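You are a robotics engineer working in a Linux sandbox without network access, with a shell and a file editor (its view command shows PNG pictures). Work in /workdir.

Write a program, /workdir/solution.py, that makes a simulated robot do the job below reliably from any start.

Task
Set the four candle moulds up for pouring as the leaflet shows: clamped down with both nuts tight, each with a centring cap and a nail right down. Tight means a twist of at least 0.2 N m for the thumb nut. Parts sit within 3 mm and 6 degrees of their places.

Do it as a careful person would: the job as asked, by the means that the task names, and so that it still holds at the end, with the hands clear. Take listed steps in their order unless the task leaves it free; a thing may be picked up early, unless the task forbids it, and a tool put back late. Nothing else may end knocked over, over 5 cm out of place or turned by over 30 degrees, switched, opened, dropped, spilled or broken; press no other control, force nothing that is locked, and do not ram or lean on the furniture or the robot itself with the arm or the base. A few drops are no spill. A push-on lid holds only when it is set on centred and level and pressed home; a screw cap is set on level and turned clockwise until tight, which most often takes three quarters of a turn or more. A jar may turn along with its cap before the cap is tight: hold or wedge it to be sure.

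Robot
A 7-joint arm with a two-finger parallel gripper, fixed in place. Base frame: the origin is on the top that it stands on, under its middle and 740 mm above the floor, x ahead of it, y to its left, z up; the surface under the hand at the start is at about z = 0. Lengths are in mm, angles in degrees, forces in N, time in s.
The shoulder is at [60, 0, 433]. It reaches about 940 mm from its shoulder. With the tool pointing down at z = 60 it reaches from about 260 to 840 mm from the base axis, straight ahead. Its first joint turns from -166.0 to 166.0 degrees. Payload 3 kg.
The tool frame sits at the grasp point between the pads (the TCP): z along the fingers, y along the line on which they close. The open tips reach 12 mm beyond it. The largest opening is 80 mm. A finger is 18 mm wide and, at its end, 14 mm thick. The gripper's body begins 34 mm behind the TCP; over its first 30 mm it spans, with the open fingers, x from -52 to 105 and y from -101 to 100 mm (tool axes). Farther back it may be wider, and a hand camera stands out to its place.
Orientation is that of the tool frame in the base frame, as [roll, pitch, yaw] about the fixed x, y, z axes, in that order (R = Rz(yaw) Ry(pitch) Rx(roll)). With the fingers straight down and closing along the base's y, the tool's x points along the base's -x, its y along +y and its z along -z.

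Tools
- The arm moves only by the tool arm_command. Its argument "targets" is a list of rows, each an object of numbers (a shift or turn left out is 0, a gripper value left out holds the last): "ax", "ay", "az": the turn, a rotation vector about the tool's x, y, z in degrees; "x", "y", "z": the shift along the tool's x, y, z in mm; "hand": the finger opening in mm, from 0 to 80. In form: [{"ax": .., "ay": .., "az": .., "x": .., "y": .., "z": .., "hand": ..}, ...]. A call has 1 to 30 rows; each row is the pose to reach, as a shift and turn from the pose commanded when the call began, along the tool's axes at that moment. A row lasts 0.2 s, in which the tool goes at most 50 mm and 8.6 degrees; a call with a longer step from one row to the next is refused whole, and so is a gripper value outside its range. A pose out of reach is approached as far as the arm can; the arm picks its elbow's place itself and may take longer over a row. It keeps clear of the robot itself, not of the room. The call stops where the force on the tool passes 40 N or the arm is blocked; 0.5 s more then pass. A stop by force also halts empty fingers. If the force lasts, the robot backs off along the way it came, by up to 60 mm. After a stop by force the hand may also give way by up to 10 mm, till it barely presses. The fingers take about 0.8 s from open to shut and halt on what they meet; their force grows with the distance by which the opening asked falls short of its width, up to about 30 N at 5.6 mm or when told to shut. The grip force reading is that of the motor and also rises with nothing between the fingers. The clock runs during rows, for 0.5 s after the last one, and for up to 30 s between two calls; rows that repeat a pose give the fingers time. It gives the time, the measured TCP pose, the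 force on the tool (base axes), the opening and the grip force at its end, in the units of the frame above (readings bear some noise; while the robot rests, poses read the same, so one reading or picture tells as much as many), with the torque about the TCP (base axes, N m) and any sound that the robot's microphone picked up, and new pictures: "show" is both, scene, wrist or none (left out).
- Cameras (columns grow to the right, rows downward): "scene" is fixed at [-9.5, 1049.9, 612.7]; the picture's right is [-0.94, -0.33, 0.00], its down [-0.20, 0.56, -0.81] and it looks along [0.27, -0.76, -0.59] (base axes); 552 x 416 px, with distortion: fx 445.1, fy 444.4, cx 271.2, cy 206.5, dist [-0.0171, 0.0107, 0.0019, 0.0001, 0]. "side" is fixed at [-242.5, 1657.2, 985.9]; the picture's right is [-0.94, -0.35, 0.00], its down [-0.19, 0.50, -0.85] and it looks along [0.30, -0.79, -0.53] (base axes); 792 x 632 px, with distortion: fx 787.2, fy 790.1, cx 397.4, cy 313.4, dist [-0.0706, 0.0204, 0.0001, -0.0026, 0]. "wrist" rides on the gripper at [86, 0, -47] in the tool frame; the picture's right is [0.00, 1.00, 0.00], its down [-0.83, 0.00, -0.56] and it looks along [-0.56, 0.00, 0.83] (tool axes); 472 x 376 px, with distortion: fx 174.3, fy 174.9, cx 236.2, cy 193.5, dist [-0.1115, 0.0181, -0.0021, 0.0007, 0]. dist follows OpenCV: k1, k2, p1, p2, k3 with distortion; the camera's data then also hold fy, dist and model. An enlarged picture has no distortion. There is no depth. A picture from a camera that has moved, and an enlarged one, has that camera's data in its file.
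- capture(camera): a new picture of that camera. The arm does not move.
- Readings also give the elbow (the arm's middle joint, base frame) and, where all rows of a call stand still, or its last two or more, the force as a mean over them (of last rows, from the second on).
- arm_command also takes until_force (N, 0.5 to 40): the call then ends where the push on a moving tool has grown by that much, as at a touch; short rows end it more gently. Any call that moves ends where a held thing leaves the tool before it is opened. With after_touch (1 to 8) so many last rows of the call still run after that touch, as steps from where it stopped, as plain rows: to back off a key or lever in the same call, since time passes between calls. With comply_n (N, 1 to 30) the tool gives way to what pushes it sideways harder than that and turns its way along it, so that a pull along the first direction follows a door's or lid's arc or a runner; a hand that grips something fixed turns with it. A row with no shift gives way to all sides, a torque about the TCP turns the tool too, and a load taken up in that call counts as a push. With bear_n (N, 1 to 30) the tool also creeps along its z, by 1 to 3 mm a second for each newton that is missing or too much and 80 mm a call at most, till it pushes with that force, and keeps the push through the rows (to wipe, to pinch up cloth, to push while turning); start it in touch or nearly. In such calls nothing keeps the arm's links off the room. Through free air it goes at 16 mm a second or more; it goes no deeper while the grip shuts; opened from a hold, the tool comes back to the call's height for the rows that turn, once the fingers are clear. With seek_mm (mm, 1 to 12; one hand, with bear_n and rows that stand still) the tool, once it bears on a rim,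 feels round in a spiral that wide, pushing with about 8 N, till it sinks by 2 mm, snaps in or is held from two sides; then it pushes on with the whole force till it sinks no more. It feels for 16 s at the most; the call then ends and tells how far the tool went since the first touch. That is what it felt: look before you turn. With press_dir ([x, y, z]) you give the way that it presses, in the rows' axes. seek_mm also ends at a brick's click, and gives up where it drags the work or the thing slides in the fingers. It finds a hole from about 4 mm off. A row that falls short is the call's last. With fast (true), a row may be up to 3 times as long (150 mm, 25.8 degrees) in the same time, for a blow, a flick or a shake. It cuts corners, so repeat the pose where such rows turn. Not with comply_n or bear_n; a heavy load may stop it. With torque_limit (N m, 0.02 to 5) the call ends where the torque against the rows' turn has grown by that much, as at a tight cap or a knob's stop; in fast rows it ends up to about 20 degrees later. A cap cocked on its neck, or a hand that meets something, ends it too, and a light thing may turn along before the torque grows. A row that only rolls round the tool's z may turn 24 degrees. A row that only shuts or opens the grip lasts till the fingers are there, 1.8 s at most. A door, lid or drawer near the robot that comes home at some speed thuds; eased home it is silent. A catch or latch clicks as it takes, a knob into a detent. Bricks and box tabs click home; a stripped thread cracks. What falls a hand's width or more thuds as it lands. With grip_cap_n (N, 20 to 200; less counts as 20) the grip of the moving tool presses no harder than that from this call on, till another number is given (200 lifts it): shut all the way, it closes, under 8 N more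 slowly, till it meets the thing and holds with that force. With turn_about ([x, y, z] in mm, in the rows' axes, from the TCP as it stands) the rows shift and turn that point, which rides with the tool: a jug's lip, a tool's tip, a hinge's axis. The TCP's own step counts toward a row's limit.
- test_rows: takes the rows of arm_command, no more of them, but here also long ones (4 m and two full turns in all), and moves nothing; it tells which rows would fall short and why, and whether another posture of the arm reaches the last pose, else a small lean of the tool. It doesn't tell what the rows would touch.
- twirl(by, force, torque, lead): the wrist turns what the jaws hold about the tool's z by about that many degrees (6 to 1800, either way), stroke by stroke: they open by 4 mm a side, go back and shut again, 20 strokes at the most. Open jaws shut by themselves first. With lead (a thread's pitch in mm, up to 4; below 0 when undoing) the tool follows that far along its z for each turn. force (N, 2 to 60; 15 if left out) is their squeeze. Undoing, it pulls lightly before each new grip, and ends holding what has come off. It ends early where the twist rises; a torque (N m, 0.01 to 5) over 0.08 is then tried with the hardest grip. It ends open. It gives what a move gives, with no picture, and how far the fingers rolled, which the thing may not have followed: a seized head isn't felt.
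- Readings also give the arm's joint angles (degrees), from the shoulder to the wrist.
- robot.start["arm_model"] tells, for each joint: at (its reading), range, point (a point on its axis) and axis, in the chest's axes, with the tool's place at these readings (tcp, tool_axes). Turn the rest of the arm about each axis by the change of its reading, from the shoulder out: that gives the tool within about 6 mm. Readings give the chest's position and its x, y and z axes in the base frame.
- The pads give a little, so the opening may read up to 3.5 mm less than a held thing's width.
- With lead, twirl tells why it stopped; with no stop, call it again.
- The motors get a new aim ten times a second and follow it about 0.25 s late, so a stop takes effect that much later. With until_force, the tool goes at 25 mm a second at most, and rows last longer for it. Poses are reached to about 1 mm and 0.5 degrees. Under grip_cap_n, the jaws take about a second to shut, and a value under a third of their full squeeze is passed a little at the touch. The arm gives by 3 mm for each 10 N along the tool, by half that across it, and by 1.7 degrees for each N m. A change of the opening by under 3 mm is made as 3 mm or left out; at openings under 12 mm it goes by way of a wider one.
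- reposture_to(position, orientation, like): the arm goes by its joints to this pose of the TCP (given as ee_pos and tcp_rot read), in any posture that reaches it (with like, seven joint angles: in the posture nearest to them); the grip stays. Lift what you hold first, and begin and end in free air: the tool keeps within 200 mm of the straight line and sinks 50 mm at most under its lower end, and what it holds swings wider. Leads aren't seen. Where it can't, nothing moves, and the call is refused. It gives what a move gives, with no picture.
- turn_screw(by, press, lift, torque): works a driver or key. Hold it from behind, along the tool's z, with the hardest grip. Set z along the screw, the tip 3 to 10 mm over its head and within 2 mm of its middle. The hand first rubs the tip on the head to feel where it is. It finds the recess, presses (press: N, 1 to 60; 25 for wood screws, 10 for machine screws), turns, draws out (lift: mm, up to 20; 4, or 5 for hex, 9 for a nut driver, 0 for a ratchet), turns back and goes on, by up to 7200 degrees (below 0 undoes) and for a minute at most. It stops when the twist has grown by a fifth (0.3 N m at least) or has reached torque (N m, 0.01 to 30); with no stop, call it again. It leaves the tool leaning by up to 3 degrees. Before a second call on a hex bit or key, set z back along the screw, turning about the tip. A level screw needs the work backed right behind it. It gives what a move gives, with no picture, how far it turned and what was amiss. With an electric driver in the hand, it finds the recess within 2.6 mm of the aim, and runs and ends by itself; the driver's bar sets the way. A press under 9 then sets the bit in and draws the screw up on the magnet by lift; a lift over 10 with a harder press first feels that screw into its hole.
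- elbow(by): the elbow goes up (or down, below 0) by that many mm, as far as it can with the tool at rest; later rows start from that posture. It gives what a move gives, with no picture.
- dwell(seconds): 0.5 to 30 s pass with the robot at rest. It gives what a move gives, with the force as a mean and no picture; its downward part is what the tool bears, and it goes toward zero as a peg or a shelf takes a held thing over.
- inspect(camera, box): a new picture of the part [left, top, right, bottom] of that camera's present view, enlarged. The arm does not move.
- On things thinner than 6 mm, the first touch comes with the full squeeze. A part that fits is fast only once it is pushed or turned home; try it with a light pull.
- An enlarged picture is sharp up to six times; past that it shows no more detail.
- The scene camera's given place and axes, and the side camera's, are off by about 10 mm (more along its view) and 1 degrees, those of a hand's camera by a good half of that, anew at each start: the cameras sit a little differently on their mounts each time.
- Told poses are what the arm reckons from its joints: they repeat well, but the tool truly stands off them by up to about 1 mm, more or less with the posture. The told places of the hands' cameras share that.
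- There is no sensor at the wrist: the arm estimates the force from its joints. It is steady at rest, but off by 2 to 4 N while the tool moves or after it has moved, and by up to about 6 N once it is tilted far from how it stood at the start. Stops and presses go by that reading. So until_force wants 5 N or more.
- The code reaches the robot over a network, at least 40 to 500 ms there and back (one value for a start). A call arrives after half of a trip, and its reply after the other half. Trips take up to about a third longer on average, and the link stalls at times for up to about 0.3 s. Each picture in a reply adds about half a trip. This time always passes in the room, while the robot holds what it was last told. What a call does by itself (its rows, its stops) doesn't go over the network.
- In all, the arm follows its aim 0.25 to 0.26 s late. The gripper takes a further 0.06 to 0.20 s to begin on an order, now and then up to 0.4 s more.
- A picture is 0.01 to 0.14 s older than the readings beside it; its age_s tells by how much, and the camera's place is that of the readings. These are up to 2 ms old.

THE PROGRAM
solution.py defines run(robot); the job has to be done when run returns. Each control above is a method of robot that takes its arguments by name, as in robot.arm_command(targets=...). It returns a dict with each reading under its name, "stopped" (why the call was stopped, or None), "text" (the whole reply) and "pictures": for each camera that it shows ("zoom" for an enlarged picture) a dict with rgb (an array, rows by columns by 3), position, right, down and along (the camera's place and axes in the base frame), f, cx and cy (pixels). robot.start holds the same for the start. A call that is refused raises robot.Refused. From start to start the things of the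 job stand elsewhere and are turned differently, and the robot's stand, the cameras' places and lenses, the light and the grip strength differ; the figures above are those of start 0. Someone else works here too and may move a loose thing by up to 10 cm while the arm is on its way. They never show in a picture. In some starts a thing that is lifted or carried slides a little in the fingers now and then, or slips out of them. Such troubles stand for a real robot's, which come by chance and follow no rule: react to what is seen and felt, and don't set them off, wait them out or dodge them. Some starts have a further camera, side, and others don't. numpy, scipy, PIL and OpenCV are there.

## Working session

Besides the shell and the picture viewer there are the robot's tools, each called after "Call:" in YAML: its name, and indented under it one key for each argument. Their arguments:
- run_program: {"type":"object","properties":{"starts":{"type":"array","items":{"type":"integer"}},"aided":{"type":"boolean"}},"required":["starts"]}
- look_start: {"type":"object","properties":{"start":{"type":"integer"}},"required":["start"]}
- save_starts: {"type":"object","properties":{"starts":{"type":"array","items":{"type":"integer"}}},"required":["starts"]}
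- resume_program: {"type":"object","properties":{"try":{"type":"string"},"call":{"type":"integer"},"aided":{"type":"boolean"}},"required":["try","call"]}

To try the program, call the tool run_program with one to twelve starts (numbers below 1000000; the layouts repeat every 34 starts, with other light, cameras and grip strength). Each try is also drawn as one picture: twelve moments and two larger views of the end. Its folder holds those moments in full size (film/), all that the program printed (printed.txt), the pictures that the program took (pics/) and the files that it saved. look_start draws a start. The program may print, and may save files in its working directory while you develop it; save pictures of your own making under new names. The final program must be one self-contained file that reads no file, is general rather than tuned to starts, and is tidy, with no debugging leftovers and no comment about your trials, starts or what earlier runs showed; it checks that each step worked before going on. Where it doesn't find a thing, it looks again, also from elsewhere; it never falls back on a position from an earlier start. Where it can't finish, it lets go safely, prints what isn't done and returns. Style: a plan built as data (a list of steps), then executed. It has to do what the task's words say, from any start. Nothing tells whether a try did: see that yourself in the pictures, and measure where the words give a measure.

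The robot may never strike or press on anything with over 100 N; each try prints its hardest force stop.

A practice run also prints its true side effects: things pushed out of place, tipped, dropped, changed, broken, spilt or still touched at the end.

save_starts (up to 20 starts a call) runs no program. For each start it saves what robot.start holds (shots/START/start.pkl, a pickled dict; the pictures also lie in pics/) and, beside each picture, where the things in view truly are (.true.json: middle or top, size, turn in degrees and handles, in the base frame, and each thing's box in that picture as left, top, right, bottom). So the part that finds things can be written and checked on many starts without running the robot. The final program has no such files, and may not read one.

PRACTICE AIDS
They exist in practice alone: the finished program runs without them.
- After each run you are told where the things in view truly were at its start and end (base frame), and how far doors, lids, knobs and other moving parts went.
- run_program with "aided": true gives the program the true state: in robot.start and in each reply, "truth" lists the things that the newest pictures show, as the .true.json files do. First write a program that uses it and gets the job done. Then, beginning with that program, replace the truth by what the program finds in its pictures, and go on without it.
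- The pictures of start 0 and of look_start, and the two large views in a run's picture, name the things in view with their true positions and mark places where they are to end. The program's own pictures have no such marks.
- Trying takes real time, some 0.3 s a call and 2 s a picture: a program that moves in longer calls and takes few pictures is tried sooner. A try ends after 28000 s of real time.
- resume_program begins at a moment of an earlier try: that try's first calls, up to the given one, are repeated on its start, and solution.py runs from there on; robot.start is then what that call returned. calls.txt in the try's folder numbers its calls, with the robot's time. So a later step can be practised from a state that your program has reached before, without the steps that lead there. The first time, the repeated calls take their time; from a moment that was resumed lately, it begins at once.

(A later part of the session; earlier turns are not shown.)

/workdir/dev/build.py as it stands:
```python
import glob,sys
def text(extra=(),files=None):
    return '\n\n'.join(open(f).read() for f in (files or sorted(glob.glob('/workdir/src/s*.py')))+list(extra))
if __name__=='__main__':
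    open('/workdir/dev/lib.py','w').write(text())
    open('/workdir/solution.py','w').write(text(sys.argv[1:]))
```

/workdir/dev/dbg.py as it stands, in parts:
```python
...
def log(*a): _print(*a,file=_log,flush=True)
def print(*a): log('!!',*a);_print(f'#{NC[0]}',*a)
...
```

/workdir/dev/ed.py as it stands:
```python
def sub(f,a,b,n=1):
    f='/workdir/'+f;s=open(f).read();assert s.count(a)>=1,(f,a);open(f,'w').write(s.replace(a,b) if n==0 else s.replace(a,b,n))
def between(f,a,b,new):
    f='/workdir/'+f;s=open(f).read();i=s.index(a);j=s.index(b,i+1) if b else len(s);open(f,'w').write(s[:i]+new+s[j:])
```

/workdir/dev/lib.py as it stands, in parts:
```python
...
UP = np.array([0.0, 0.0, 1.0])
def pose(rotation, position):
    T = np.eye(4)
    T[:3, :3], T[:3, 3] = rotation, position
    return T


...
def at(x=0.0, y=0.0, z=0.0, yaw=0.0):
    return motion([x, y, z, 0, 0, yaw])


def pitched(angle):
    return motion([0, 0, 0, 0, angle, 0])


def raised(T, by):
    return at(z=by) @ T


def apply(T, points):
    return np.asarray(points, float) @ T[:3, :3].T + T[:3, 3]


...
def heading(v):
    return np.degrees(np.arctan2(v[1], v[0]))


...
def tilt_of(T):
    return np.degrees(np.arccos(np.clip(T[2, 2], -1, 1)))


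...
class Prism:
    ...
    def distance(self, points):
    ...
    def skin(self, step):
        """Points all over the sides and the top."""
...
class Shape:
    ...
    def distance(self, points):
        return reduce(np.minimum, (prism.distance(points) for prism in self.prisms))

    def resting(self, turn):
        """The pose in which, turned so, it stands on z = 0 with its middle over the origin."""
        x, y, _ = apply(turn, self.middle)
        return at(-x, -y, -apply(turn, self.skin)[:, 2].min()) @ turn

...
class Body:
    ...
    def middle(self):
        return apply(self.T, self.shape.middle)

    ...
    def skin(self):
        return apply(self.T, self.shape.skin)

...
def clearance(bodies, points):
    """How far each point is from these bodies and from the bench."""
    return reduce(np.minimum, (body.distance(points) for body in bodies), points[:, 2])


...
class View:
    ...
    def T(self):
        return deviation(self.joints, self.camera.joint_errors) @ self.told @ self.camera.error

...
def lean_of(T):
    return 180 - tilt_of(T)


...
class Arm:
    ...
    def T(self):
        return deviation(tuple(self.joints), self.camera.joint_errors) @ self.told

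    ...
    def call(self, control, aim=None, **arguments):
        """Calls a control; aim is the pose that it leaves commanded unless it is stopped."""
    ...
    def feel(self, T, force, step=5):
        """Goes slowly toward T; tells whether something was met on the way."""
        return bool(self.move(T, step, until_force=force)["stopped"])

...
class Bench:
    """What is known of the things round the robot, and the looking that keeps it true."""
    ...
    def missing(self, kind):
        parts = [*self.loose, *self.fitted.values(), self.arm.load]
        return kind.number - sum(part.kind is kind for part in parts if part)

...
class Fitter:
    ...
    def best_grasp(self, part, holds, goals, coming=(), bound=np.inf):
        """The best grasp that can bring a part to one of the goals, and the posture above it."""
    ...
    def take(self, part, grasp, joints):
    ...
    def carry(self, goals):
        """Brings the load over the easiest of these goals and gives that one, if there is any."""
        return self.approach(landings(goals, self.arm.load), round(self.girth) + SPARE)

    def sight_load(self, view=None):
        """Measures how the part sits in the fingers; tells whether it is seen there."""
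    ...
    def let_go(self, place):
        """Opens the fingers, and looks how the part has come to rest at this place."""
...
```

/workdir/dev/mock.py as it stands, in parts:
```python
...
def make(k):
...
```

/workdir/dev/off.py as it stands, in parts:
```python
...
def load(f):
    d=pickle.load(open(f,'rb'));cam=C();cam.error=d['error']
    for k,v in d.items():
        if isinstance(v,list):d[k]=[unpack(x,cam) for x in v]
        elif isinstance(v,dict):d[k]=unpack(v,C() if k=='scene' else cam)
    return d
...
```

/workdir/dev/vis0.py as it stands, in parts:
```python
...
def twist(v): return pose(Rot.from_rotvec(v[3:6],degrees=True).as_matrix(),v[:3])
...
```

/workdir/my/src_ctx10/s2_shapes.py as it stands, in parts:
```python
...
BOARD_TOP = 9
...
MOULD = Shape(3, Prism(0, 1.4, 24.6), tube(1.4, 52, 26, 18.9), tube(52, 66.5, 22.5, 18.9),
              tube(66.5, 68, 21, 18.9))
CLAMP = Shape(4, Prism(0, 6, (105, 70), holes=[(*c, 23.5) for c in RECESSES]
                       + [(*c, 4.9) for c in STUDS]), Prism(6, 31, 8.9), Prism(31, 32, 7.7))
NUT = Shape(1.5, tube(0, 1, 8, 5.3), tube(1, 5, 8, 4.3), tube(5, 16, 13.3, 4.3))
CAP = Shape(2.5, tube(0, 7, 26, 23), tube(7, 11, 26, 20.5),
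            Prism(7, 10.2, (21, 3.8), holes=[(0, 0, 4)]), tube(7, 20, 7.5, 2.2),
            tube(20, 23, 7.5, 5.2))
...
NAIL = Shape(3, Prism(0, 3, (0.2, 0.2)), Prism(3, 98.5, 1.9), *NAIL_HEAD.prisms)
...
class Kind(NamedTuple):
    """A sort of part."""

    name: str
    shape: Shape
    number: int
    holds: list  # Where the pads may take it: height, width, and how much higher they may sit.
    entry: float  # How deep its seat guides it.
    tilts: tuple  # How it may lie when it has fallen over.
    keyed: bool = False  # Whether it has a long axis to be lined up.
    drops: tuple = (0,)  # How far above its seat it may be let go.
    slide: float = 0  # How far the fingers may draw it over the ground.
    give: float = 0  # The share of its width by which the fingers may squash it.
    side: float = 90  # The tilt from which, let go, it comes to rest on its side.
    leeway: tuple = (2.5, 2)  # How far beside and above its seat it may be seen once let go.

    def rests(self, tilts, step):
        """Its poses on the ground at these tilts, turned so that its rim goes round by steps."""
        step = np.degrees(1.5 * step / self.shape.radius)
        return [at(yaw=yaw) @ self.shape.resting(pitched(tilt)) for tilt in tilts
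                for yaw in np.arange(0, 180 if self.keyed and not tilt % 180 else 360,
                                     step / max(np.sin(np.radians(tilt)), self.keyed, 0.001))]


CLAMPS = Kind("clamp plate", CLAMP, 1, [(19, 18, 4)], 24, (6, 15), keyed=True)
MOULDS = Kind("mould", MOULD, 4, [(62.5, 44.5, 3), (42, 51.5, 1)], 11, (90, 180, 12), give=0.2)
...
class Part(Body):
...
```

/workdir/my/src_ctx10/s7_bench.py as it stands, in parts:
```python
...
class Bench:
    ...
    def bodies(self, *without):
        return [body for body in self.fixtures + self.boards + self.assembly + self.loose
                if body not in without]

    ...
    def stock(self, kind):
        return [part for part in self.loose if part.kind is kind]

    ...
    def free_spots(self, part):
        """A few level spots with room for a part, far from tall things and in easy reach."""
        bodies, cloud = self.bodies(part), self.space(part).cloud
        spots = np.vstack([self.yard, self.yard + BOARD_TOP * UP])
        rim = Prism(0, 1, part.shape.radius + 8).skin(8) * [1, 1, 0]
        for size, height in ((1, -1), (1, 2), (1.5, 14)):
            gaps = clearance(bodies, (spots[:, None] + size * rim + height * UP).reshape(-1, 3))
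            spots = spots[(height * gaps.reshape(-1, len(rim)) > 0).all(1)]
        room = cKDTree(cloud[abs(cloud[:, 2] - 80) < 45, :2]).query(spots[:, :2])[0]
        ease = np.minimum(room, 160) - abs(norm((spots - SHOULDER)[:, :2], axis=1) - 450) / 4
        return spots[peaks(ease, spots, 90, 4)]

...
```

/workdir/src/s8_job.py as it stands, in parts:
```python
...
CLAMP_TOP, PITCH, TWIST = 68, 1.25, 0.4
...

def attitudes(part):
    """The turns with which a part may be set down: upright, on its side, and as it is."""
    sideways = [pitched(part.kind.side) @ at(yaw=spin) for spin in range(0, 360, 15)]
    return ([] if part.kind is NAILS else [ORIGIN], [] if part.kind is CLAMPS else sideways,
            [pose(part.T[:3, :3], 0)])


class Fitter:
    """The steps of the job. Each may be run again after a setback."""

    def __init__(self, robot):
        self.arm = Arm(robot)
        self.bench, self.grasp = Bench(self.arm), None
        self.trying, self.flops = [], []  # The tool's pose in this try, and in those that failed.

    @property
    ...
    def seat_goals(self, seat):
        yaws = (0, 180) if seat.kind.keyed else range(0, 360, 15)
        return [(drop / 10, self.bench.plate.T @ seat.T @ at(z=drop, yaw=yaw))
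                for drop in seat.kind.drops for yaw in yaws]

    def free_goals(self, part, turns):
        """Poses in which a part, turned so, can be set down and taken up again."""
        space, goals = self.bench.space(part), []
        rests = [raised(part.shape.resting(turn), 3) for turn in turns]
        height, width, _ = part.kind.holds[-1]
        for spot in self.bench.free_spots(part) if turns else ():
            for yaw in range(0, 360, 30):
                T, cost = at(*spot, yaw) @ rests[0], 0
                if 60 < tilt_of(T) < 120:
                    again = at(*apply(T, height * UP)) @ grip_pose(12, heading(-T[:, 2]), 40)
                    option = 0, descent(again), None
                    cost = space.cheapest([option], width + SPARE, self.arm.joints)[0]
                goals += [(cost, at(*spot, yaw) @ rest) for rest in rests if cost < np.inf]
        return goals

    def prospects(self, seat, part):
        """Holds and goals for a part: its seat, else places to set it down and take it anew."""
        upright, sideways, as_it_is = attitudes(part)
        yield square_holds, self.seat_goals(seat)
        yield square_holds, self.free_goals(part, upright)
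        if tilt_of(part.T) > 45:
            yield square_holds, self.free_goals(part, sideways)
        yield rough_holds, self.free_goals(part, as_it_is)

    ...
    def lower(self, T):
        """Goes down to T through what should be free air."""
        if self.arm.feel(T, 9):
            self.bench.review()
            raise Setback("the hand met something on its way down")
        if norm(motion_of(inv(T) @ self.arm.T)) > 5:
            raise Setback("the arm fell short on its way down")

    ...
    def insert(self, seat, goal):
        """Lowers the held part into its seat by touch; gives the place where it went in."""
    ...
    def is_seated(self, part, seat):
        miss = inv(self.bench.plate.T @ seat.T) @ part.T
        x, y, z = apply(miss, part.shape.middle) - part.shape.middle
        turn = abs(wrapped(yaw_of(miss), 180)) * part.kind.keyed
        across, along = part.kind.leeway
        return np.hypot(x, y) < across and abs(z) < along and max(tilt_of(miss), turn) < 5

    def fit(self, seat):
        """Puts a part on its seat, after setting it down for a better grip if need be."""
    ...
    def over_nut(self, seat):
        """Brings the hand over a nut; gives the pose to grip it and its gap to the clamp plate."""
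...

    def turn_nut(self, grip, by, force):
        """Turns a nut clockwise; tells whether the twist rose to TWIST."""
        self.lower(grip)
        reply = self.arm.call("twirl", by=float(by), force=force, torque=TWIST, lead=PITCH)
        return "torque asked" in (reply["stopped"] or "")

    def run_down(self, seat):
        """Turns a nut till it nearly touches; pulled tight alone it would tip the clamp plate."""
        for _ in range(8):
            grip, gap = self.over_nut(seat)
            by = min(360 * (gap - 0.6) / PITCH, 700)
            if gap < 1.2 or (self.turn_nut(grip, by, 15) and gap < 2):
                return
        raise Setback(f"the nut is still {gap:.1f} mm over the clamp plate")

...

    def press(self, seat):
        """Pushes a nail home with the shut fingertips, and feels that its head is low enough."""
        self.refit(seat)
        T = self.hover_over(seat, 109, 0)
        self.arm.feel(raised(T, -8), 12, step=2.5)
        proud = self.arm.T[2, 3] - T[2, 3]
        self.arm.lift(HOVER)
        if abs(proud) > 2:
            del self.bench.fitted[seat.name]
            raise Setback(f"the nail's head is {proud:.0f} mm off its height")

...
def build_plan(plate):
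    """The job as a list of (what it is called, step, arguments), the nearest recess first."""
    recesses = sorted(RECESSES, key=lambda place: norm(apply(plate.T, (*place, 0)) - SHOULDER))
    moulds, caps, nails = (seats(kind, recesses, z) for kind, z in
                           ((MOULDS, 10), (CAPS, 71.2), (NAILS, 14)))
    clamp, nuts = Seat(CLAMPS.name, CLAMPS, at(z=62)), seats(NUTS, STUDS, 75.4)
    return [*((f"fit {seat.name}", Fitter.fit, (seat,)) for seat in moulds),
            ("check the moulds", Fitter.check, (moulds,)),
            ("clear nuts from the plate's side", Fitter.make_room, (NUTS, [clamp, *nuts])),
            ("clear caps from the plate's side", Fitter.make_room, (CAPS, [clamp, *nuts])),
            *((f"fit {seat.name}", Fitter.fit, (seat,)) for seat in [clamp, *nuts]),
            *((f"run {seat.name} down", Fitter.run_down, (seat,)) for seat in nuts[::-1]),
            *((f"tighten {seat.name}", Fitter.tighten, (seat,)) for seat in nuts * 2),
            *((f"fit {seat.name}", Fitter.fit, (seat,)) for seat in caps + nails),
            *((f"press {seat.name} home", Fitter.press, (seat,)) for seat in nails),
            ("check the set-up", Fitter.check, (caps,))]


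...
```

```bash
cd /workdir && export OMP_NUM_THREADS=1 OPENBLAS_NUM_THREADS=1 && python3 - <<'E'
import sys;sys.path.insert(0,'dev')
from ed import *
between('src/s8_job.py','def attitudes(part):','class Fitter:','''def attitudes(part):
    """The groups of turns with which a part may be set down: at each stage, and as it is."""
    stages = [[pitched(tilt) @ at(yaw=spin) for spin in range(0, 360, 15 if tilt else 360)]
              for tilt in part.kind.stages]
    return [*stages, [pose(part.T[:3, :3], 0)]]


''')
between('src/s8_job.py','        upright, sideways, as_it_is = attitudes(part)','        yield rough_holds','''        *stages, as_it_is = attitudes(part)
        yield square_holds, self.seat_goals(seat)
        for turns in stages:
            if tilt_of(turns[0]) < tilt_of(part.T) + 59:
                yield square_holds, self.free_goals(part, turns)
''')
sub('src/s8_job.py','if 60 < tilt_of(T) < 120:','if 70 < tilt_of(T) < 150:')
sub('src/s8_job.py','in self.bench.free_spots(part) if turns else ():','in self.bench.free_spots(part):')
sub('src/s2_shapes.py','''    side: float = 90  # The tilt from which, let go, it comes to rest on its side.
''','')
sub('src/s2_shapes.py','''    keyed: bool''','''    stages: tuple  # The tilts at which it may be set down on its way to upright.
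    keyed: bool''')
between('src/s2_shapes.py','CLAMPS = Kind(','KINDS =','''CLAMPS = Kind("clamp plate", CLAMP, 1, [(19, 18, 4)], 24, tilts=(6, 15), stages=(0,), keyed=True)
MOULDS = Kind("mould", MOULD, 4, [(62.5, 44.5, 3), (42, 51.5, 1)], 11,
              tilts=(90, 180, 12), stages=(0, 90), give=0.2)
CAPS = Kind("cap", CAP, 4, [(21.5, 14.5, 4.5), (6, 51.5, 8)], 7,
            tilts=(15, 147, 180, 90), stages=(0, 30, 60, 144), keyed=True, slide=26)
NUTS = Kind("nut", NUT, 2, [(12.5, 25, 6), (8, 25, 7)], 11,
            tilts=(14, 32, 50, 70, 90, 180), stages=(0, 106), leeway=(9, 8))
NAILS = Kind("nail", NAIL, 4, [(86.5, 3.7, 1), (83, 3.7, 11)], 78,
             tilts=(89, 82, 74, 66, 56, 45, 18, 9), stages=(90,), drops=(6, 10, 14, 25, 40),
             leeway=(5, 6))
''')
sub('src/s7_bench.py','''        """A few level spots with room for a part, far from tall things and in easy reach."""''','''        """A few other level spots with room for a part, far from tall things and in easy reach."""''')
sub('src/s7_bench.py','''        spots = np.vstack([self.yard, self.yard + BOARD_TOP * UP])
''','''        spots = self.yard[norm((self.yard - part.middle)[:, :2], axis=1) > 50]
        spots = np.vstack([spots, spots + BOARD_TOP * UP])
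''')
E
python3 dev/build.py dev/dbg.py; cat dev/drop.py; cat > dev/e3.py <<'E'
# recovery planning of fallen parts at random places:  e3.py kind tilt n seed
from mock import *
kind={'cap':CAPS,'nut':NUTS,'mould':MOULDS,'nail':NAILS}[sys.argv[1]];tilt=float(sys.argv[2]);rng=np.random.default_rng(int(sys.argv[4]))
def scene(k):
    r,f=make(k);b=f.bench
    S=[a[0] for n,s,a in build_plan(b.plate) if s is Fitter.fit]
    last=[s for s in S if s.kind is kind][-1]
    for s in S[:S.index(last)]:
        b.loose.remove(b.stock(s.kind)[0]);b.fitted[s.name]=Part(s.kind,b.plate.T@s.T)
    p=b.stock(kind)[0];b.loose.remove(p)
    while 1:
        c=p.middle+rng.random()*(b.plate.middle-p.middle)+rng.normal(0,50,3)
        for z in(0,9):
            q=Part(kind,at(c[0],c[1],z,rng.random()*360)@kind.shape.resting(pitched(tilt)))
            if -.1<clearance(b.bodies()+b.fences,q.skin).min()<.1 and clearance(b.bodies(),np.array([[*c[:2],z-1]]))[0]<0 and b.fixtures[0].distance(q.skin*[1,1,0]+80*UP).min()>0 and b.plate.distance(q.skin*[1,1,0]+5*UP).min()>0:
                b.loose.append(q);return r,f,last,q
for i in range(int(sys.argv[3])):
    k=rng.integers(34);r,f,seat,q=scene(k);b=f.bench;o=[];t0=time.time();bg=f.best_grasp;where=apply(inv(b.plate.T),q.middle).round()[:2],q.middle.round()[:2]
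    def best(part,holds,goals,*a):
        p=bg(part,holds,goals,*a);r.next=p and p[0].width
        if p:o.append('%s%d>%d(%d,%.0f)'%(holds.__name__[0],tilt_of(part.T),tilt_of(goals[0][1]),lean_of(p[0].T),p[0].cost))
        return p
    f.best_grasp=best;lg=f.let_go
    def let(place):
        t=tilt_of(place);n={CAPS.name:0 if t<72 else 146 if t<153 else 180,NUTS.name:0 if t<20 else 90 if 60<t<120 else t}.get(kind.name,t)
        if abs(n-t)>1 or place[2,3]<60 and not f.is_seated(Part(kind,place),seat):
            P=Part(kind,place);place=at(*P.middle[:2],P.skin[:,2].min()-3,heading(place[:,2]))@kind.shape.resting(pitched(n))
        lg(place)
    f.let_go=let;r.step='x'
    try:f.fit(seat)
    except Setback as e:o.append(f'FAIL {e}')
    print(k,*where,*o,'%.0fs'%(time.time()-t0),flush=True)
E
(timeout 560 python3 dev/e3.py cap 180 12 1 > my/o1.txt 2>&1 & timeout 560 python3 dev/e3.py cap 146 12 2 > my/o2.txt 2>&1; wait); cat my/o1.txt; echo; cat my/o2.txt
```

```text
DROPS={'fit mould 2':[65],'fit nut 1':[75],'fit nut 2':[60,20],'fit cap 2':[88],'fit nail 1':[10],'fit nail 2':[20]}
STEP=[''];LOST={};LOGT=[None]
_plan=build_plan
def build_plan(p):
    P={e[0]:e for e in _plan(p)}
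    return [P['fit '+n] for n in('mould 1','mould 2','mould 3','mould 4','clamp plate','nut 1','nut 2','cap 1','cap 2','nail 1','nail 2')]
_carry=Fitter.carry
def carry(self,goals):
    arm=self.arm
    if DROPS.get(STEP[0]) and tilt_of(arm.T@arm.load.T)<10:
        tilt=DROPS[STEP[0]].pop(0);log('   DROP',tilt)
        if tilt:arm.move(raised(arm.T,5)@pitched(tilt*(1 if arm.T[2,0]<.45 else -1)))
        arm.robot.arm_command(targets=[{'hand':arm.opening+12}])
        arm.report_slip()
    return _carry(self,goals)
Fitter.carry=carry
_missing=Bench.missing
Bench.missing=lambda self,kind:max(_missing(self,kind)-LOST.get(kind.name,0),0)
_attempt2=attempt
def attempt(f,name,step,a,**k):
    STEP[0]=name
    if name.startswith('fit'):
        kind,n=a[0].kind,name[-1];under={'cap':'mould','nail':'cap'}.get(kind.name)
        if under and f'{under} {n}' not in f.bench.fitted:return True
    ok=_attempt2(f,name,step,a,tries=6)
    if not ok:
        print('GAVE UP',name);_attempt2(f,'let go',Fitter.give_up,(),tries=2)
    return ok or name.startswith('fit ')
_search=Bench.search
def search(self,kind,*a):
    old=list(self.loose);_search(self,kind,*a)
    if self.missing(kind):print('LOST',kind.name);LOST[kind.name]=LOST.get(kind.name,0)+self.missing(kind)
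Bench.search=search
_stock=Bench.stock
def stock(self,kind):
    s=_stock(self,kind);t=[p for p in s if tilt_of(p.T)>5]
    return t if t and sys._getframe(1).f_code.co_name=='pick' else s
Bench.stock=stock
_exam=Bench.examine
def exam(self,part):
    r=_exam(self,part)
    try:
        t=TRUTH[0];t=t['things'] if isinstance(t,dict) else t
        log('   truth',[(x['name'],x['centre'],x.get('tilt')) for x in t if norm(np.array(x['centre'])-part.middle)<40])
    except Exception as e:log('   truth?',str(TRUTH[0])[:200])
    return r
Bench.examine=exam
16 [178.  73.] [307.  78.] s180>144(25,3) s146>59(26,7) s0>0(0,0) 56s
17 [267.  68.] [ 281. -104.] s180>144(24,3) s146>59(56,7) s0>0(8,2) 69s
3 [  29. -146.] [264. 111.] s180>144(45,5) s146>59(57,8) s0>0(7,1) 56s
24 [ 24. 121.] [371. 217.] s180>144(25,3) s146>59(26,7) s0>0(0,0) 51s
29 [164.  38.] [280. 198.] s180>144(25,4) s146>59(26,7) s0>0(0,0) 45s
15 [369.  19.] [330. -95.] s180>144(25,3) s146>59(56,6) s0>0(8,2) 81s
9 [137. -70.] [190.  73.] FAIL no cap was found that the hand can take 7s
8 [189.  61.] [310. 117.] s180>144(24,3) s146>59(26,7) s0>0(0,0) 57s
21 [206.  54.] [314.  56.] s179>144(25,3) s146>59(26,7) s0>0(0,0) 62s
8 [182. -24.] [225. 122.] s180>144(45,6) s146>59(57,8) s0>0(0,0) 46s

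28 [350.  86.] [ 197. -305.] s145>59(28,7) s0>0(0,1) 39s
8 [348.  70.] [325. -41.] s146>59(28,13) s0>0(0,0) 31s
23 [165.  60.] [299.  90.] s146>144(9,8) s146>59(56,6) s0>0(8,2) 69s
22 [191.  90.] [296.  51.] s146>59(56,7) s0>0(8,2) 45s
7 [172. -77.] [185.  86.] FAIL no cap was found that the hand can take 10s
16 [261.  76.] [301.  -4.] s146>144(34,4) s146>59(26,8) s0>0(0,0) 69s
21 [175.  85.] [345.  87.] s145>144(11,3) s146>59(56,7) s0>0(8,1) 68s
21 [255.  75.] [337.   7.] s145>59(26,7) s0>0(0,0) 42s
25 [212.   2.] [277.  -7.] s146>144(34,5) s146>59(56,6) s0>0(8,2) 78s
13 [245. -43.] [209.  52.] s146>59(57,8) s0>0(0,0) 18s
```

```bash
cd /workdir && export OMP_NUM_THREADS=1 OPENBLAS_NUM_THREADS=1 && python3 - <<'E'
import sys;sys.path.insert(0,'dev')
from ed import *
between('src/s8_job.py','    def turn_nut(self','    def run_down','''    def turn_nut(self, grip, by, force, twist=TWIST):
        """Turns a nut clockwise; tells whether it put up this twist."""
        self.lower(grip)
        reply = self.arm.call("twirl", by=float(by), force=force, torque=twist, lead=PITCH)
        return "torque asked" in (reply["stopped"] or "")

''')
sub('src/s8_job.py','''    def press(self, seat):''','''    def nip_up(self, seat):
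        """Turns a nut on till the hardest grip slips, as the felt twist is only an estimate."""
        self.turn_nut(self.over_nut(seat)[0], 120, 60, twist=1.0)

    def press(self, seat):''')
sub('src/s8_job.py','''            *((f"fit {seat.name}", Fitter.fit, (seat,)) for seat in caps + nails),''','''            *((f"nip {seat.name} up", Fitter.nip_up, (seat,)) for seat in nuts),
            *((f"fit {seat.name}", Fitter.fit, (seat,)) for seat in caps + nails),''')
E
cat dev/tq3.py; cat dev/c11.py | head -40; grep -h "twirl" runs/025_start162/log.txt | cut -c1-420
```

```text
_attempt3=attempt
def nyaw(f):
    f.arm.call('capture',camera='wrist');t=TRUTH[0] or [];t=t['things'] if isinstance(t,dict) else t
    p=[x for x in t if x['name']=='cooling plate'];n=[x for x in t if x['name']=='thumb nut' and norm(f.arm.T[:3,3]-x['centre'])<60]
    return int((n[0]['yaw']-p[0]['yaw'])%360) if p and n else -1
def gauge(f,seat,steps,tag):
    a=f.arm;T=f.over_nut(seat)[0];f.lower(T);out=['y%d'%nyaw(f)]
    for d in steps:
        a.set_opening(0);n=1+abs(d)//4;a.rows([[0,0,0,0,0,d*min((k+1)/n,1)] for k in range(n+2)]);t=a.reading['torque'][2];g=a.reading['grasp_force'];w=a.opening
        a.set_opening(34);out.append('%d:%.2f@%d'%(d,a.reading['torque'][2]-t,nyaw(f)));a.move(T)
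    log('   GAUGE',tag,seat.name,'g%d'%g,*out)
def attempt(f,name,step,args,**k):
    if name=='fit cap 1':
        s=seats(NUTS,STUDS,75.4)
        _attempt3(f,'g',gauge,(s[1],[12]*6+[-30]*4+[12]*16,'curve'));_attempt3(f,'g',gauge,(s[0],[12]*2+[-30]*2,'curve'));return False
    r=_attempt3(f,name,step,args,**k)
    if name.startswith('tighten'):_attempt3(f,'g',gauge,(args[0],[4,8],'after'))
    return r
import re,glob,sys
for d in sorted(glob.glob(f'/workdir/runs/{sys.argv[1]}_*')):
    out=[];t='';g=0
    for l in open(d+'/log.txt'):
        m=re.search(r' w 2[456]\.\d (\d\d)\.\d',l)
        if m:g=m[1]
        if l.startswith('== ') and ('tighten' in l or 'probe' in l):out.append('|')
        if 'twirl' in l and 'rolled' in l:t=('T' if 'torque asked' in l else 'S'+re.search(r'about 0(\.\d+)',l)[1]+'_' if 'about 0' in l else '-' if "]  ['fing" in l else 'R')+re.search(r'rolled: (-?\d+)',l)[1]
        if 'YAW' in l:
            p,n=eval(l[l.index('['):].replace('] [','],['));out.append(f"{t}:{(n[0][1]-p[0][1])%360:.0f}/{p[0][1]%90:.0f}" if p and n else t+':?')
    print(d[-3:],g,' '.join(out))
#176 twirl {'by': 700.0, 'force': 15, 'torque': 0.4, 'lead': 1.25} t 416.5 [476.3, 147.1, 89.0] F [2.0, -1.3, 0.2] w 40.8 0.0 [22, 29, -1, 144, 7, 8, 23] [0.17, 0.28, -0.06]  ['fingers rolled: 700.0', 'strokes: 6']
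#184 twirl {'by': 700.0, 'force': 15, 'torque': 0.4, 'lead': 1.25} t 474.8 [475.8, 147.8, 87.3] F [1.2, -1.9, 1.0] w 40.6 0.0 [18, 30, 1, 144, -4, 7, 1] [0.27, 0.08, -0.02]  ['fingers rolled: 700.0', 'strokes: 6']
#192 twirl {'by': 521.29, 'force': 15, 'torque': 0.4, 'lead': 1.25} t 522.3 [475.5, 147.7, 85.4] F [2.0, -0.6, 0.6] w 41.3 0.0 [19, 30, 0, 144, -3, 6, 0] [0.1, 0.27, -0.03]  ['fingers rolled: 521.0', 'strokes: 5']
#205 twirl {'by': 700.0, 'force': 15, 'torque': 0.4, 'lead': 1.25} t 588.5 [353.8, 15.7, 88.1] F [3.1, -1.1, 0.6] w 41.3 0.0 [0, 24, 6, 168, 12, -12, 3] [0.13, 0.32, -0.06]  ['fingers rolled: 700.0', 'strokes: 6']
#213 twirl {'by': 700.0, 'force': 15, 'torque': 0.4, 'lead': 1.25} t 648.4 [352.9, 15.9, 87.6] F [1.7, -1.1, -0.6] w 40.6 0.0 [0, 24, 5, 168, 10, -12, 4] [0.17, 0.22, 0.05]  ['fingers rolled: 700.0', 'strokes: 6']
#221 twirl {'by': 627.5, 'force': 15, 'torque': 0.4, 'lead': 1.25} t 698.5 [350.3, 16.9, 86.2] F [2.0, -1.6, -0.3] w 38.6 0.0 [-11, 28, 26, 163, 56, -15, 59] [0.22, 0.15, -0.12]  ['fingers rolled: 628.0', 'strokes: 5']
#233 twirl {'by': 400.0, 'force': 30, 'torque': 0.4, 'lead': 1.25} t 742.7 [348.9, 17.6, 84.5] F [2.0, -0.8, -0.5] w 39.1 0.1 [-10, 28, 24, 164, 49, -15, 58] [0.24, 0.15, -0.04] the twist at the wrist rose to the torque asked for ['fingers rolled: 236.0', 'strokes: 4']
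#246 twirl {'by': 400.0, 'force': 30, 'torque': 0.4, 'lead': 1.25} t 796.1 [475.0, 146.8, 85.6] F [1.8, -2.1, -0.2] w 39.6 0.0 [19, 30, 0, 144, -1, 6, 12] [0.2, 0.19, -0.01] the twist at the wrist rose to the torque asked for ['fingers rolled: 301.0', 'strokes: 5']
#261 twirl {'by': 400.0, 'force': 30, 'torque': 0.4, 'lead': 1.25} t 840.6 [348.6, 18.0, 85.1] F [1.7, 0.1, -0.5] w 39.1 0.0 [10, 26, -12, 167, -23, -13, -18] [0.13, 0.06, -0.02] the twist at the wrist rose to the torque asked for ['fingers rolled: 245.0', 'strokes: 4']
#274 twirl {'by': 400.0, 'force': 30, 'torque': 0.4, 'lead': 1.25} t 896.5 [474.2, 147.1, 85.9] F [1.2, -0.6, -1.1] w 40.3 0.0 [18, 30, 1, 144, -4, 7, -15] [0.17, 0.03, -0.01]  ['fingers rolled: 400.0', 'strokes: 5']
#283 twirl {'by': 400.0, 'force': 30, 'torque': 0.4, 'lead': 1.25} t 945.1 [474.2, 147.8, 86.1] F [1.2, -2.0, -0.4] w 41.0 0.1 [17, 30, 1, 144, -6, 6, -19] [0.28, 0.14, -0.09] the twist at the wrist rose to the torque asked for ['fingers rolled: 352.0', 'strokes: 5']
#297 twirl {'by': 90, 'force': 30, 'torque': 0.6, 'lead': 1.25} t 969.7 [348.0, 18.9, 83.9] F [1.2, -2.7, 0.3] w 41.3 0.0 [3, 25, 1, 168, 0, -14, 63] [0.29, 0.09, 0.03]  ['fingers rolled: 90.0', 'strokes: 2']
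#306 twirl {'by': 120, 'force': 30, 'torque': 1.0, 'lead': 1.25} t 997.1 [348.5, 18.8, 86.0] F [2.4, -2.2, -1.4] w 41.3 0.0 [-7, 26, 18, 166, 33, -14, 37] [0.23, 0.27, 0.0]  ['fingers rolled: 120.0', 'strokes: 3']
#315 twirl {'by': -100, 'force': 60, 'torque': 2} t 1016.3 [347.9, 18.1, 83.9] F [1.9, -0.1, 0.6] w 38.9 0.1 [6, 25, -4, 168, -7, -14, -46] [-0.1, 0.25, -0.05]  ['fingers rolled: -100.0', 'strokes: 2']
#323 twirl {'by': 160, 'force': 4} t 1053.7 [348.0, 18.5, 83.0] F [1.0, -0.9, -0.2] w 41.5 0.0 [13, 27, -16, 166, -31, -14, -55] [0.05, 0.12, -0.06] it turns too hard, or the strokes slip, at about 0.50 N m ['fingers rolled: 63.0', 'strokes: 4']
#332 twirl {'by': 400.0, 'force': 30, 'torque': 0.4, 'lead': 1.25} t 1096.5 [347.3, 19.2, 85.5] F [1.9, -0.9, 0.0] w 40.8 0.1 [-15, 30, 30, 163, 57, -17, 99] [0.17, 0.3, -0.01]  ['fingers rolled: 400.0', 'strokes: 5']
#341 twirl {'by': 400.0, 'force': 30, 'torque': 0.4, 'lead': 1.25} t 1143.5 [346.0, 18.7, 85.3] F [2.2, -1.2, 0.7] w 40.8 0.0 [-9, 27, 22, 165, 45, -15, 60] [0.07, 0.24, -0.04] the twist at the wrist rose to the torque asked for ['fingers rolled: 199.0', 'strokes: 4']
```

```bash
cd /workdir && cat > dev/flip.py <<'E'
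_plan=build_plan
def flip(f,tilt):
    b,arm=f.bench,f.arm
    turns=[pitched(tilt)@at(yaw=s) for s in range(0,360,15)]
    if not arm.load:
        if b.missing(CAPS):return
        for cap in b.stock(CAPS):
            if plan:=f.best_grasp(cap,square_holds,f.free_goals(cap,turns)):f.take(cap,*plan);break
        else:return
    f.sight_load();goal=f.carry(f.free_goals(Part(CAPS,arm.T@arm.load.T),turns))
    if goal is None:return
    arm.feel(raised(goal@inv(arm.load.T),6),9);log('   FLIP')
    with suppress(Setback):f.let_go(goal)
def build_plan(p):
    P={e[0]:e for e in _plan(p)};out=[P['fit mould %d'%k] for k in(1,2,3,4)]
    for k in(1,2,3):out+=[('flip',flip,(92+2*k,)),P['fit cap %d'%k]]
    return out
_stock=Bench.stock
def stock(self,kind):
    s=_stock(self,kind);t=[p for p in s if tilt_of(p.T)>5]
    return t if t and sys._getframe(1).f_code.co_name=='pick' else s
Bench.stock=stock
E
python3 dev/build.py dev/dbg.py dev/flip.py
```

```text
(no output)
```

Call:
run_program:
  starts: [162,171,175,179]

```text
start 162: the program ran to its end; ended at 491 s after 184 calls; force stops 0; side effects: none; picture: runs/027_start162/film.png
truly, at the start (base frame, mm): cooling plate middle [415.0, 81.0, 43.0], turned -133.0 degrees; single mould middle [338.0, -83.0, 43.0], turned -133.0 degrees; centring cap middle [269.0, -19.0, 21.0], turned -133.0 degrees; long nail middle [681.0, 293.0, 59.0], turned -135.0 degrees; single mould middle [283.0, -144.0, 43.0], turned -133.0 degrees; centring cap middle [213.0, -79.0, 21.0], turned -133.0 degrees; long nail middle [649.0, 261.0, 59.0], turned -135.0 degrees; single mould middle [423.0, -151.0, 43.0], turned -22.0 degrees; centring cap middle [157.0, -140.0, 21.0], turned -133.0 degrees;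 long nail middle [617.0, 229.0, 59.0], turned -135.0 degrees; single mould middle [353.0, -208.0, 43.0], turned -133.0 degrees; centring cap middle [227.0, -204.0, 21.0], turned -133.0 degrees; long nail middle [585.0, 197.0, 59.0], turned -135.0 degrees; clamp plate middle [709.0, 168.0, 25.0], turned -135.0 degrees; thumb nut middle [623.0, 334.0, 17.0], turned 96.0 degrees; thumb nut middle [570.0, 236.0, 17.0], turned 26.0 degrees
truly, at the end (base frame, mm): cooling plate middle [415.0, 81.0, 43.0], turned -133.0 degrees; single mould middle [413.0, 133.0, 44.0], turned -83.0 degrees; centring cap middle [417.0, 29.0, 83.0], turned -132.0 degrees; long nail middle [681.0, 293.0, 59.0], turned -135.0 degrees; single mould middle [467.0, 83.0, 44.0], turned -70.0 degrees; centring cap middle [413.0, 133.0, 83.0], turned -132.0 degrees; long nail middle [649.0, 261.0, 59.0], turned -135.0 degrees; single mould middle [363.0, 79.0, 44.0], turned 24.0 degrees; centring cap middle [157.0, -140.0, 21.0], turned -133.0 degrees; long nail middle [617.0, 229.0, 59.0], turned -135.0 degrees; single mould middle [417.0, 29.0, 44.0], turned -74.0 degrees; centring cap middle [362.0, 79.0, 83.0], turned -133.0 degrees; long nail middle [585.0, 197.0, 59.0], turned -135.0 degrees; clamp plate middle [709.0, 168.0, 25.0], turned -135.0 degrees; thumb nut middle [623.0, 334.0, 17.0], turned 96.0 degrees; thumb nut middle [570.0, 236.0, 17.0], turned 26.0 degrees
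#117 flip: the cap has left the fingers
#184 The moulds are ready for pouring.

start 171: the program ran to its end; ended at 858 s after 292 calls; force stops 0; side effects: none; picture: runs/027_start171/film.png
truly, at the start (base frame, mm): cooling plate middle [436.0, 89.0, 43.0], turned -133.0 degrees; single mould middle [356.0, -90.0, 43.0], turned -140.0 degrees; centring cap middle [296.0, -17.0, 21.0], turned -140.0 degrees; long nail middle [688.0, 298.0, 59.0], turned -136.0 degrees; single mould middle [293.0, -143.0, 43.0], turned -140.0 degrees; centring cap middle [232.0, -70.0, 21.0], turned -140.0 degrees; long nail middle [656.0, 266.0, 59.0], turned -136.0 degrees; single mould middle [417.0, -163.0, 43.0], turned -140.0 degrees; centring cap middle [169.0, -122.0, 21.0], turned -140.0 degrees; long nail middle [624.0, 235.0, 59.0], turned -136.0 degrees; single mould middle [354.0, -216.0, 43.0], turned -140.0 degrees; centring cap middle [230.0, -195.0, 21.0], turned -140.0 degrees; long nail middle [592.0, 203.0, 59.0], turned -136.0 degrees; clamp plate middle [715.0, 173.0, 25.0], turned -136.0 degrees; thumb nut middle [633.0, 353.0, 17.0], turned 2.0 degrees; thumb nut middle [528.0, 243.0, 17.0], turned -143.0 degrees
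truly, at the end (base frame, mm): cooling plate middle [436.0, 89.0, 43.0], turned -133.0 degrees; single mould middle [434.0, 141.0, 44.0], turned -81.0 degrees; centring cap middle [435.0, 142.0, 83.0], turned -133.0 degrees; long nail middle [688.0, 298.0, 59.0], turned -136.0 degrees; single mould middle [488.0, 91.0, 44.0], turned -93.0 degrees; centring cap middle [438.0, 36.0, 83.0], turned -134.0 degrees; long nail middle [656.0, 266.0, 59.0], turned -136.0 degrees; single mould middle [384.0, 87.0, 44.0], turned -81.0 degrees; centring cap middle [169.0, -122.0, 21.0], turned -140.0 degrees; long nail middle [624.0, 235.0, 59.0], turned -136.0 degrees; single mould middle [437.0, 36.0, 44.0], turned -76.0 degrees; centring cap middle [384.0, 87.0, 83.0], turned -164.0 degrees; long nail middle [592.0, 203.0, 59.0], turned -136.0 degrees; clamp plate middle [715.0, 173.0, 25.0], turned -136.0 degrees; thumb nut middle [633.0, 353.0, 17.0], turned 2.0 degrees; thumb nut middle [528.0, 243.0, 17.0], turned -143.0 degrees
#51 fit mould 1: the mould has left the fingers
#241 fit cap 2: the cap isn't seen where it was let go
#292 The moulds are ready for pouring.

start 175: the program ran to its end; ended at 652 s after 220 calls; force stops 0; side effects: none; picture: runs/027_start175/film.png
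truly, at the start (base frame, mm): cooling plate middle [424.0, 76.0, 43.0], turned -134.0 degrees; single mould middle [343.0, -79.0, 43.0], turned -1.0 degrees; centring cap middle [284.0, -27.0, 21.0], turned -135.0 degrees; long nail middle [681.0, 294.0, 59.0], turned -133.0 degrees; single mould middle [293.0, -152.0, 43.0], turned -135.0 degrees; centring cap middle [226.0, -85.0, 21.0], turned -135.0 degrees; long nail middle [650.0, 261.0, 59.0], turned -133.0 degrees; single mould middle [419.0, -161.0, 43.0], turned -135.0 degrees; centring cap middle [168.0, -143.0, 21.0], turned -135.0 degrees; long nail middle [620.0, 227.0, 59.0], turned -133.0 degrees; single mould middle [361.0, -219.0, 43.0], turned -135.0 degrees; centring cap middle [235.0, -210.0, 21.0], turned -135.0 degrees; long nail middle [590.0, 194.0, 59.0], turned -133.0 degrees; clamp plate middle [714.0, 171.0, 25.0], turned -133.0 degrees; thumb nut middle [642.0, 330.0, 17.0], turned 138.0 degrees; thumb nut middle [530.0, 230.0, 17.0], turned 106.0 degrees
truly, at the end (base frame, mm): cooling plate middle [424.0, 76.0, 43.0], turned -134.0 degrees; single mould middle [423.0, 128.0, 44.0], turned 2.0 degrees; centring cap middle [424.0, 24.0, 83.0], turned -135.0 degrees; long nail middle [681.0, 294.0, 59.0], turned -133.0 degrees; single mould middle [476.0, 77.0, 44.0], turned -94.0 degrees; centring cap middle [423.0, 128.0, 83.0], turned -134.0 degrees; long nail middle [650.0, 261.0, 59.0], turned -133.0 degrees; single mould middle [371.0, 75.0, 44.0], turned -72.0 degrees; centring cap middle [168.0, -143.0, 21.0], turned -135.0 degrees; long nail middle [620.0, 227.0, 59.0], turned -133.0 degrees; single mould middle [424.0, 23.0, 44.0], turned -89.0 degrees; centring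 cap middle [371.0, 75.0, 83.0], turned 46.0 degrees; long nail middle [590.0, 194.0, 59.0], turned -133.0 degrees; clamp plate middle [714.0, 171.0, 25.0], turned -133.0 degrees; thumb nut middle [642.0, 330.0, 17.0], turned 138.0 degrees; thumb nut middle [530.0, 230.0, 17.0], turned 106.0 degrees
#64 fit mould 2: the fingers didn't close on the mould
#80 fit mould 2: the mould isn't where it was
#220 The moulds are ready for pouring.

start 179: the program ran to its end; ended at 662 s after 276 calls; force stops 0; side effects: none; picture: runs/027_start179/film.png
truly, at the start (base frame, mm): cooling plate middle [260.0, 210.0, 43.0], turned -90.0 degrees; single mould middle [321.0, 39.0, 43.0], turned -93.0 degrees; centring cap middle [226.0, 45.0, 21.0], turned -93.0 degrees; long nail middle [277.0, 545.0, 59.0], turned -92.0 degrees; single mould middle [316.0, -43.0, 43.0], turned -93.0 degrees; centring cap middle [221.0, -37.0, 21.0], turned -93.0 degrees; long nail middle [275.0, 500.0, 59.0], turned -92.0 degrees; single mould middle [415.0, 33.0, 43.0], turned -93.0 degrees; centring cap middle [216.0, -119.0, 21.0], turned -93.0 degrees; long nail middle [274.0, 455.0, 59.0], turned -92.0 degrees; single mould middle [411.0, -49.0, 43.0], turned -93.0 degrees; centring cap middle [311.0, -125.0, 21.0], turned -93.0 degrees; long nail middle [272.0, 410.0, 59.0], turned -92.0 degrees; clamp plate middle [382.0, 474.0, 25.0], turned -92.0 degrees; thumb nut middle [221.0, 543.0, 17.0], turned -8.0 degrees; thumb nut middle [211.0, 434.0, 17.0], turned -92.0 degrees
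truly, at the end (base frame, mm): cooling plate middle [260.0, 210.0, 43.0], turned -90.0 degrees; single mould middle [296.0, 247.0, 44.0], turned -56.0 degrees; centring cap middle [224.0, 247.0, 83.0], turned -90.0 degrees; long nail middle [277.0, 545.0, 59.0], turned -92.0 degrees; single mould middle [223.0, 248.0, 44.0], turned -20.0 degrees; centring cap middle [221.0, -37.0, 21.0], turned -93.0 degrees; long nail middle [275.0, 500.0, 59.0], turned -92.0 degrees; single mould middle [223.0, 174.0, 44.0], turned -76.0 degrees; centring cap middle [297.0, 174.0, 83.0], turned -169.0 degrees; long nail middle [274.0, 455.0, 59.0], turned -92.0 degrees; single mould middle [297.0, 173.0, 44.0], turned -34.0 degrees; centring cap middle [223.0, 173.0, 83.0], turned -90.0 degrees; long nail middle [272.0, 410.0, 59.0], turned -92.0 degrees; clamp plate middle [382.0, 474.0, 25.0], turned -92.0 degrees; thumb nut middle [221.0, 543.0, 17.0], turned -8.0 degrees; thumb nut middle [211.0, 434.0, 17.0], turned -92.0 degrees
#101 fit mould 3: the fingers didn't close on the mould
#117 fit mould 3: the mould isn't where it was
#276 The moulds are ready for pouring.
```

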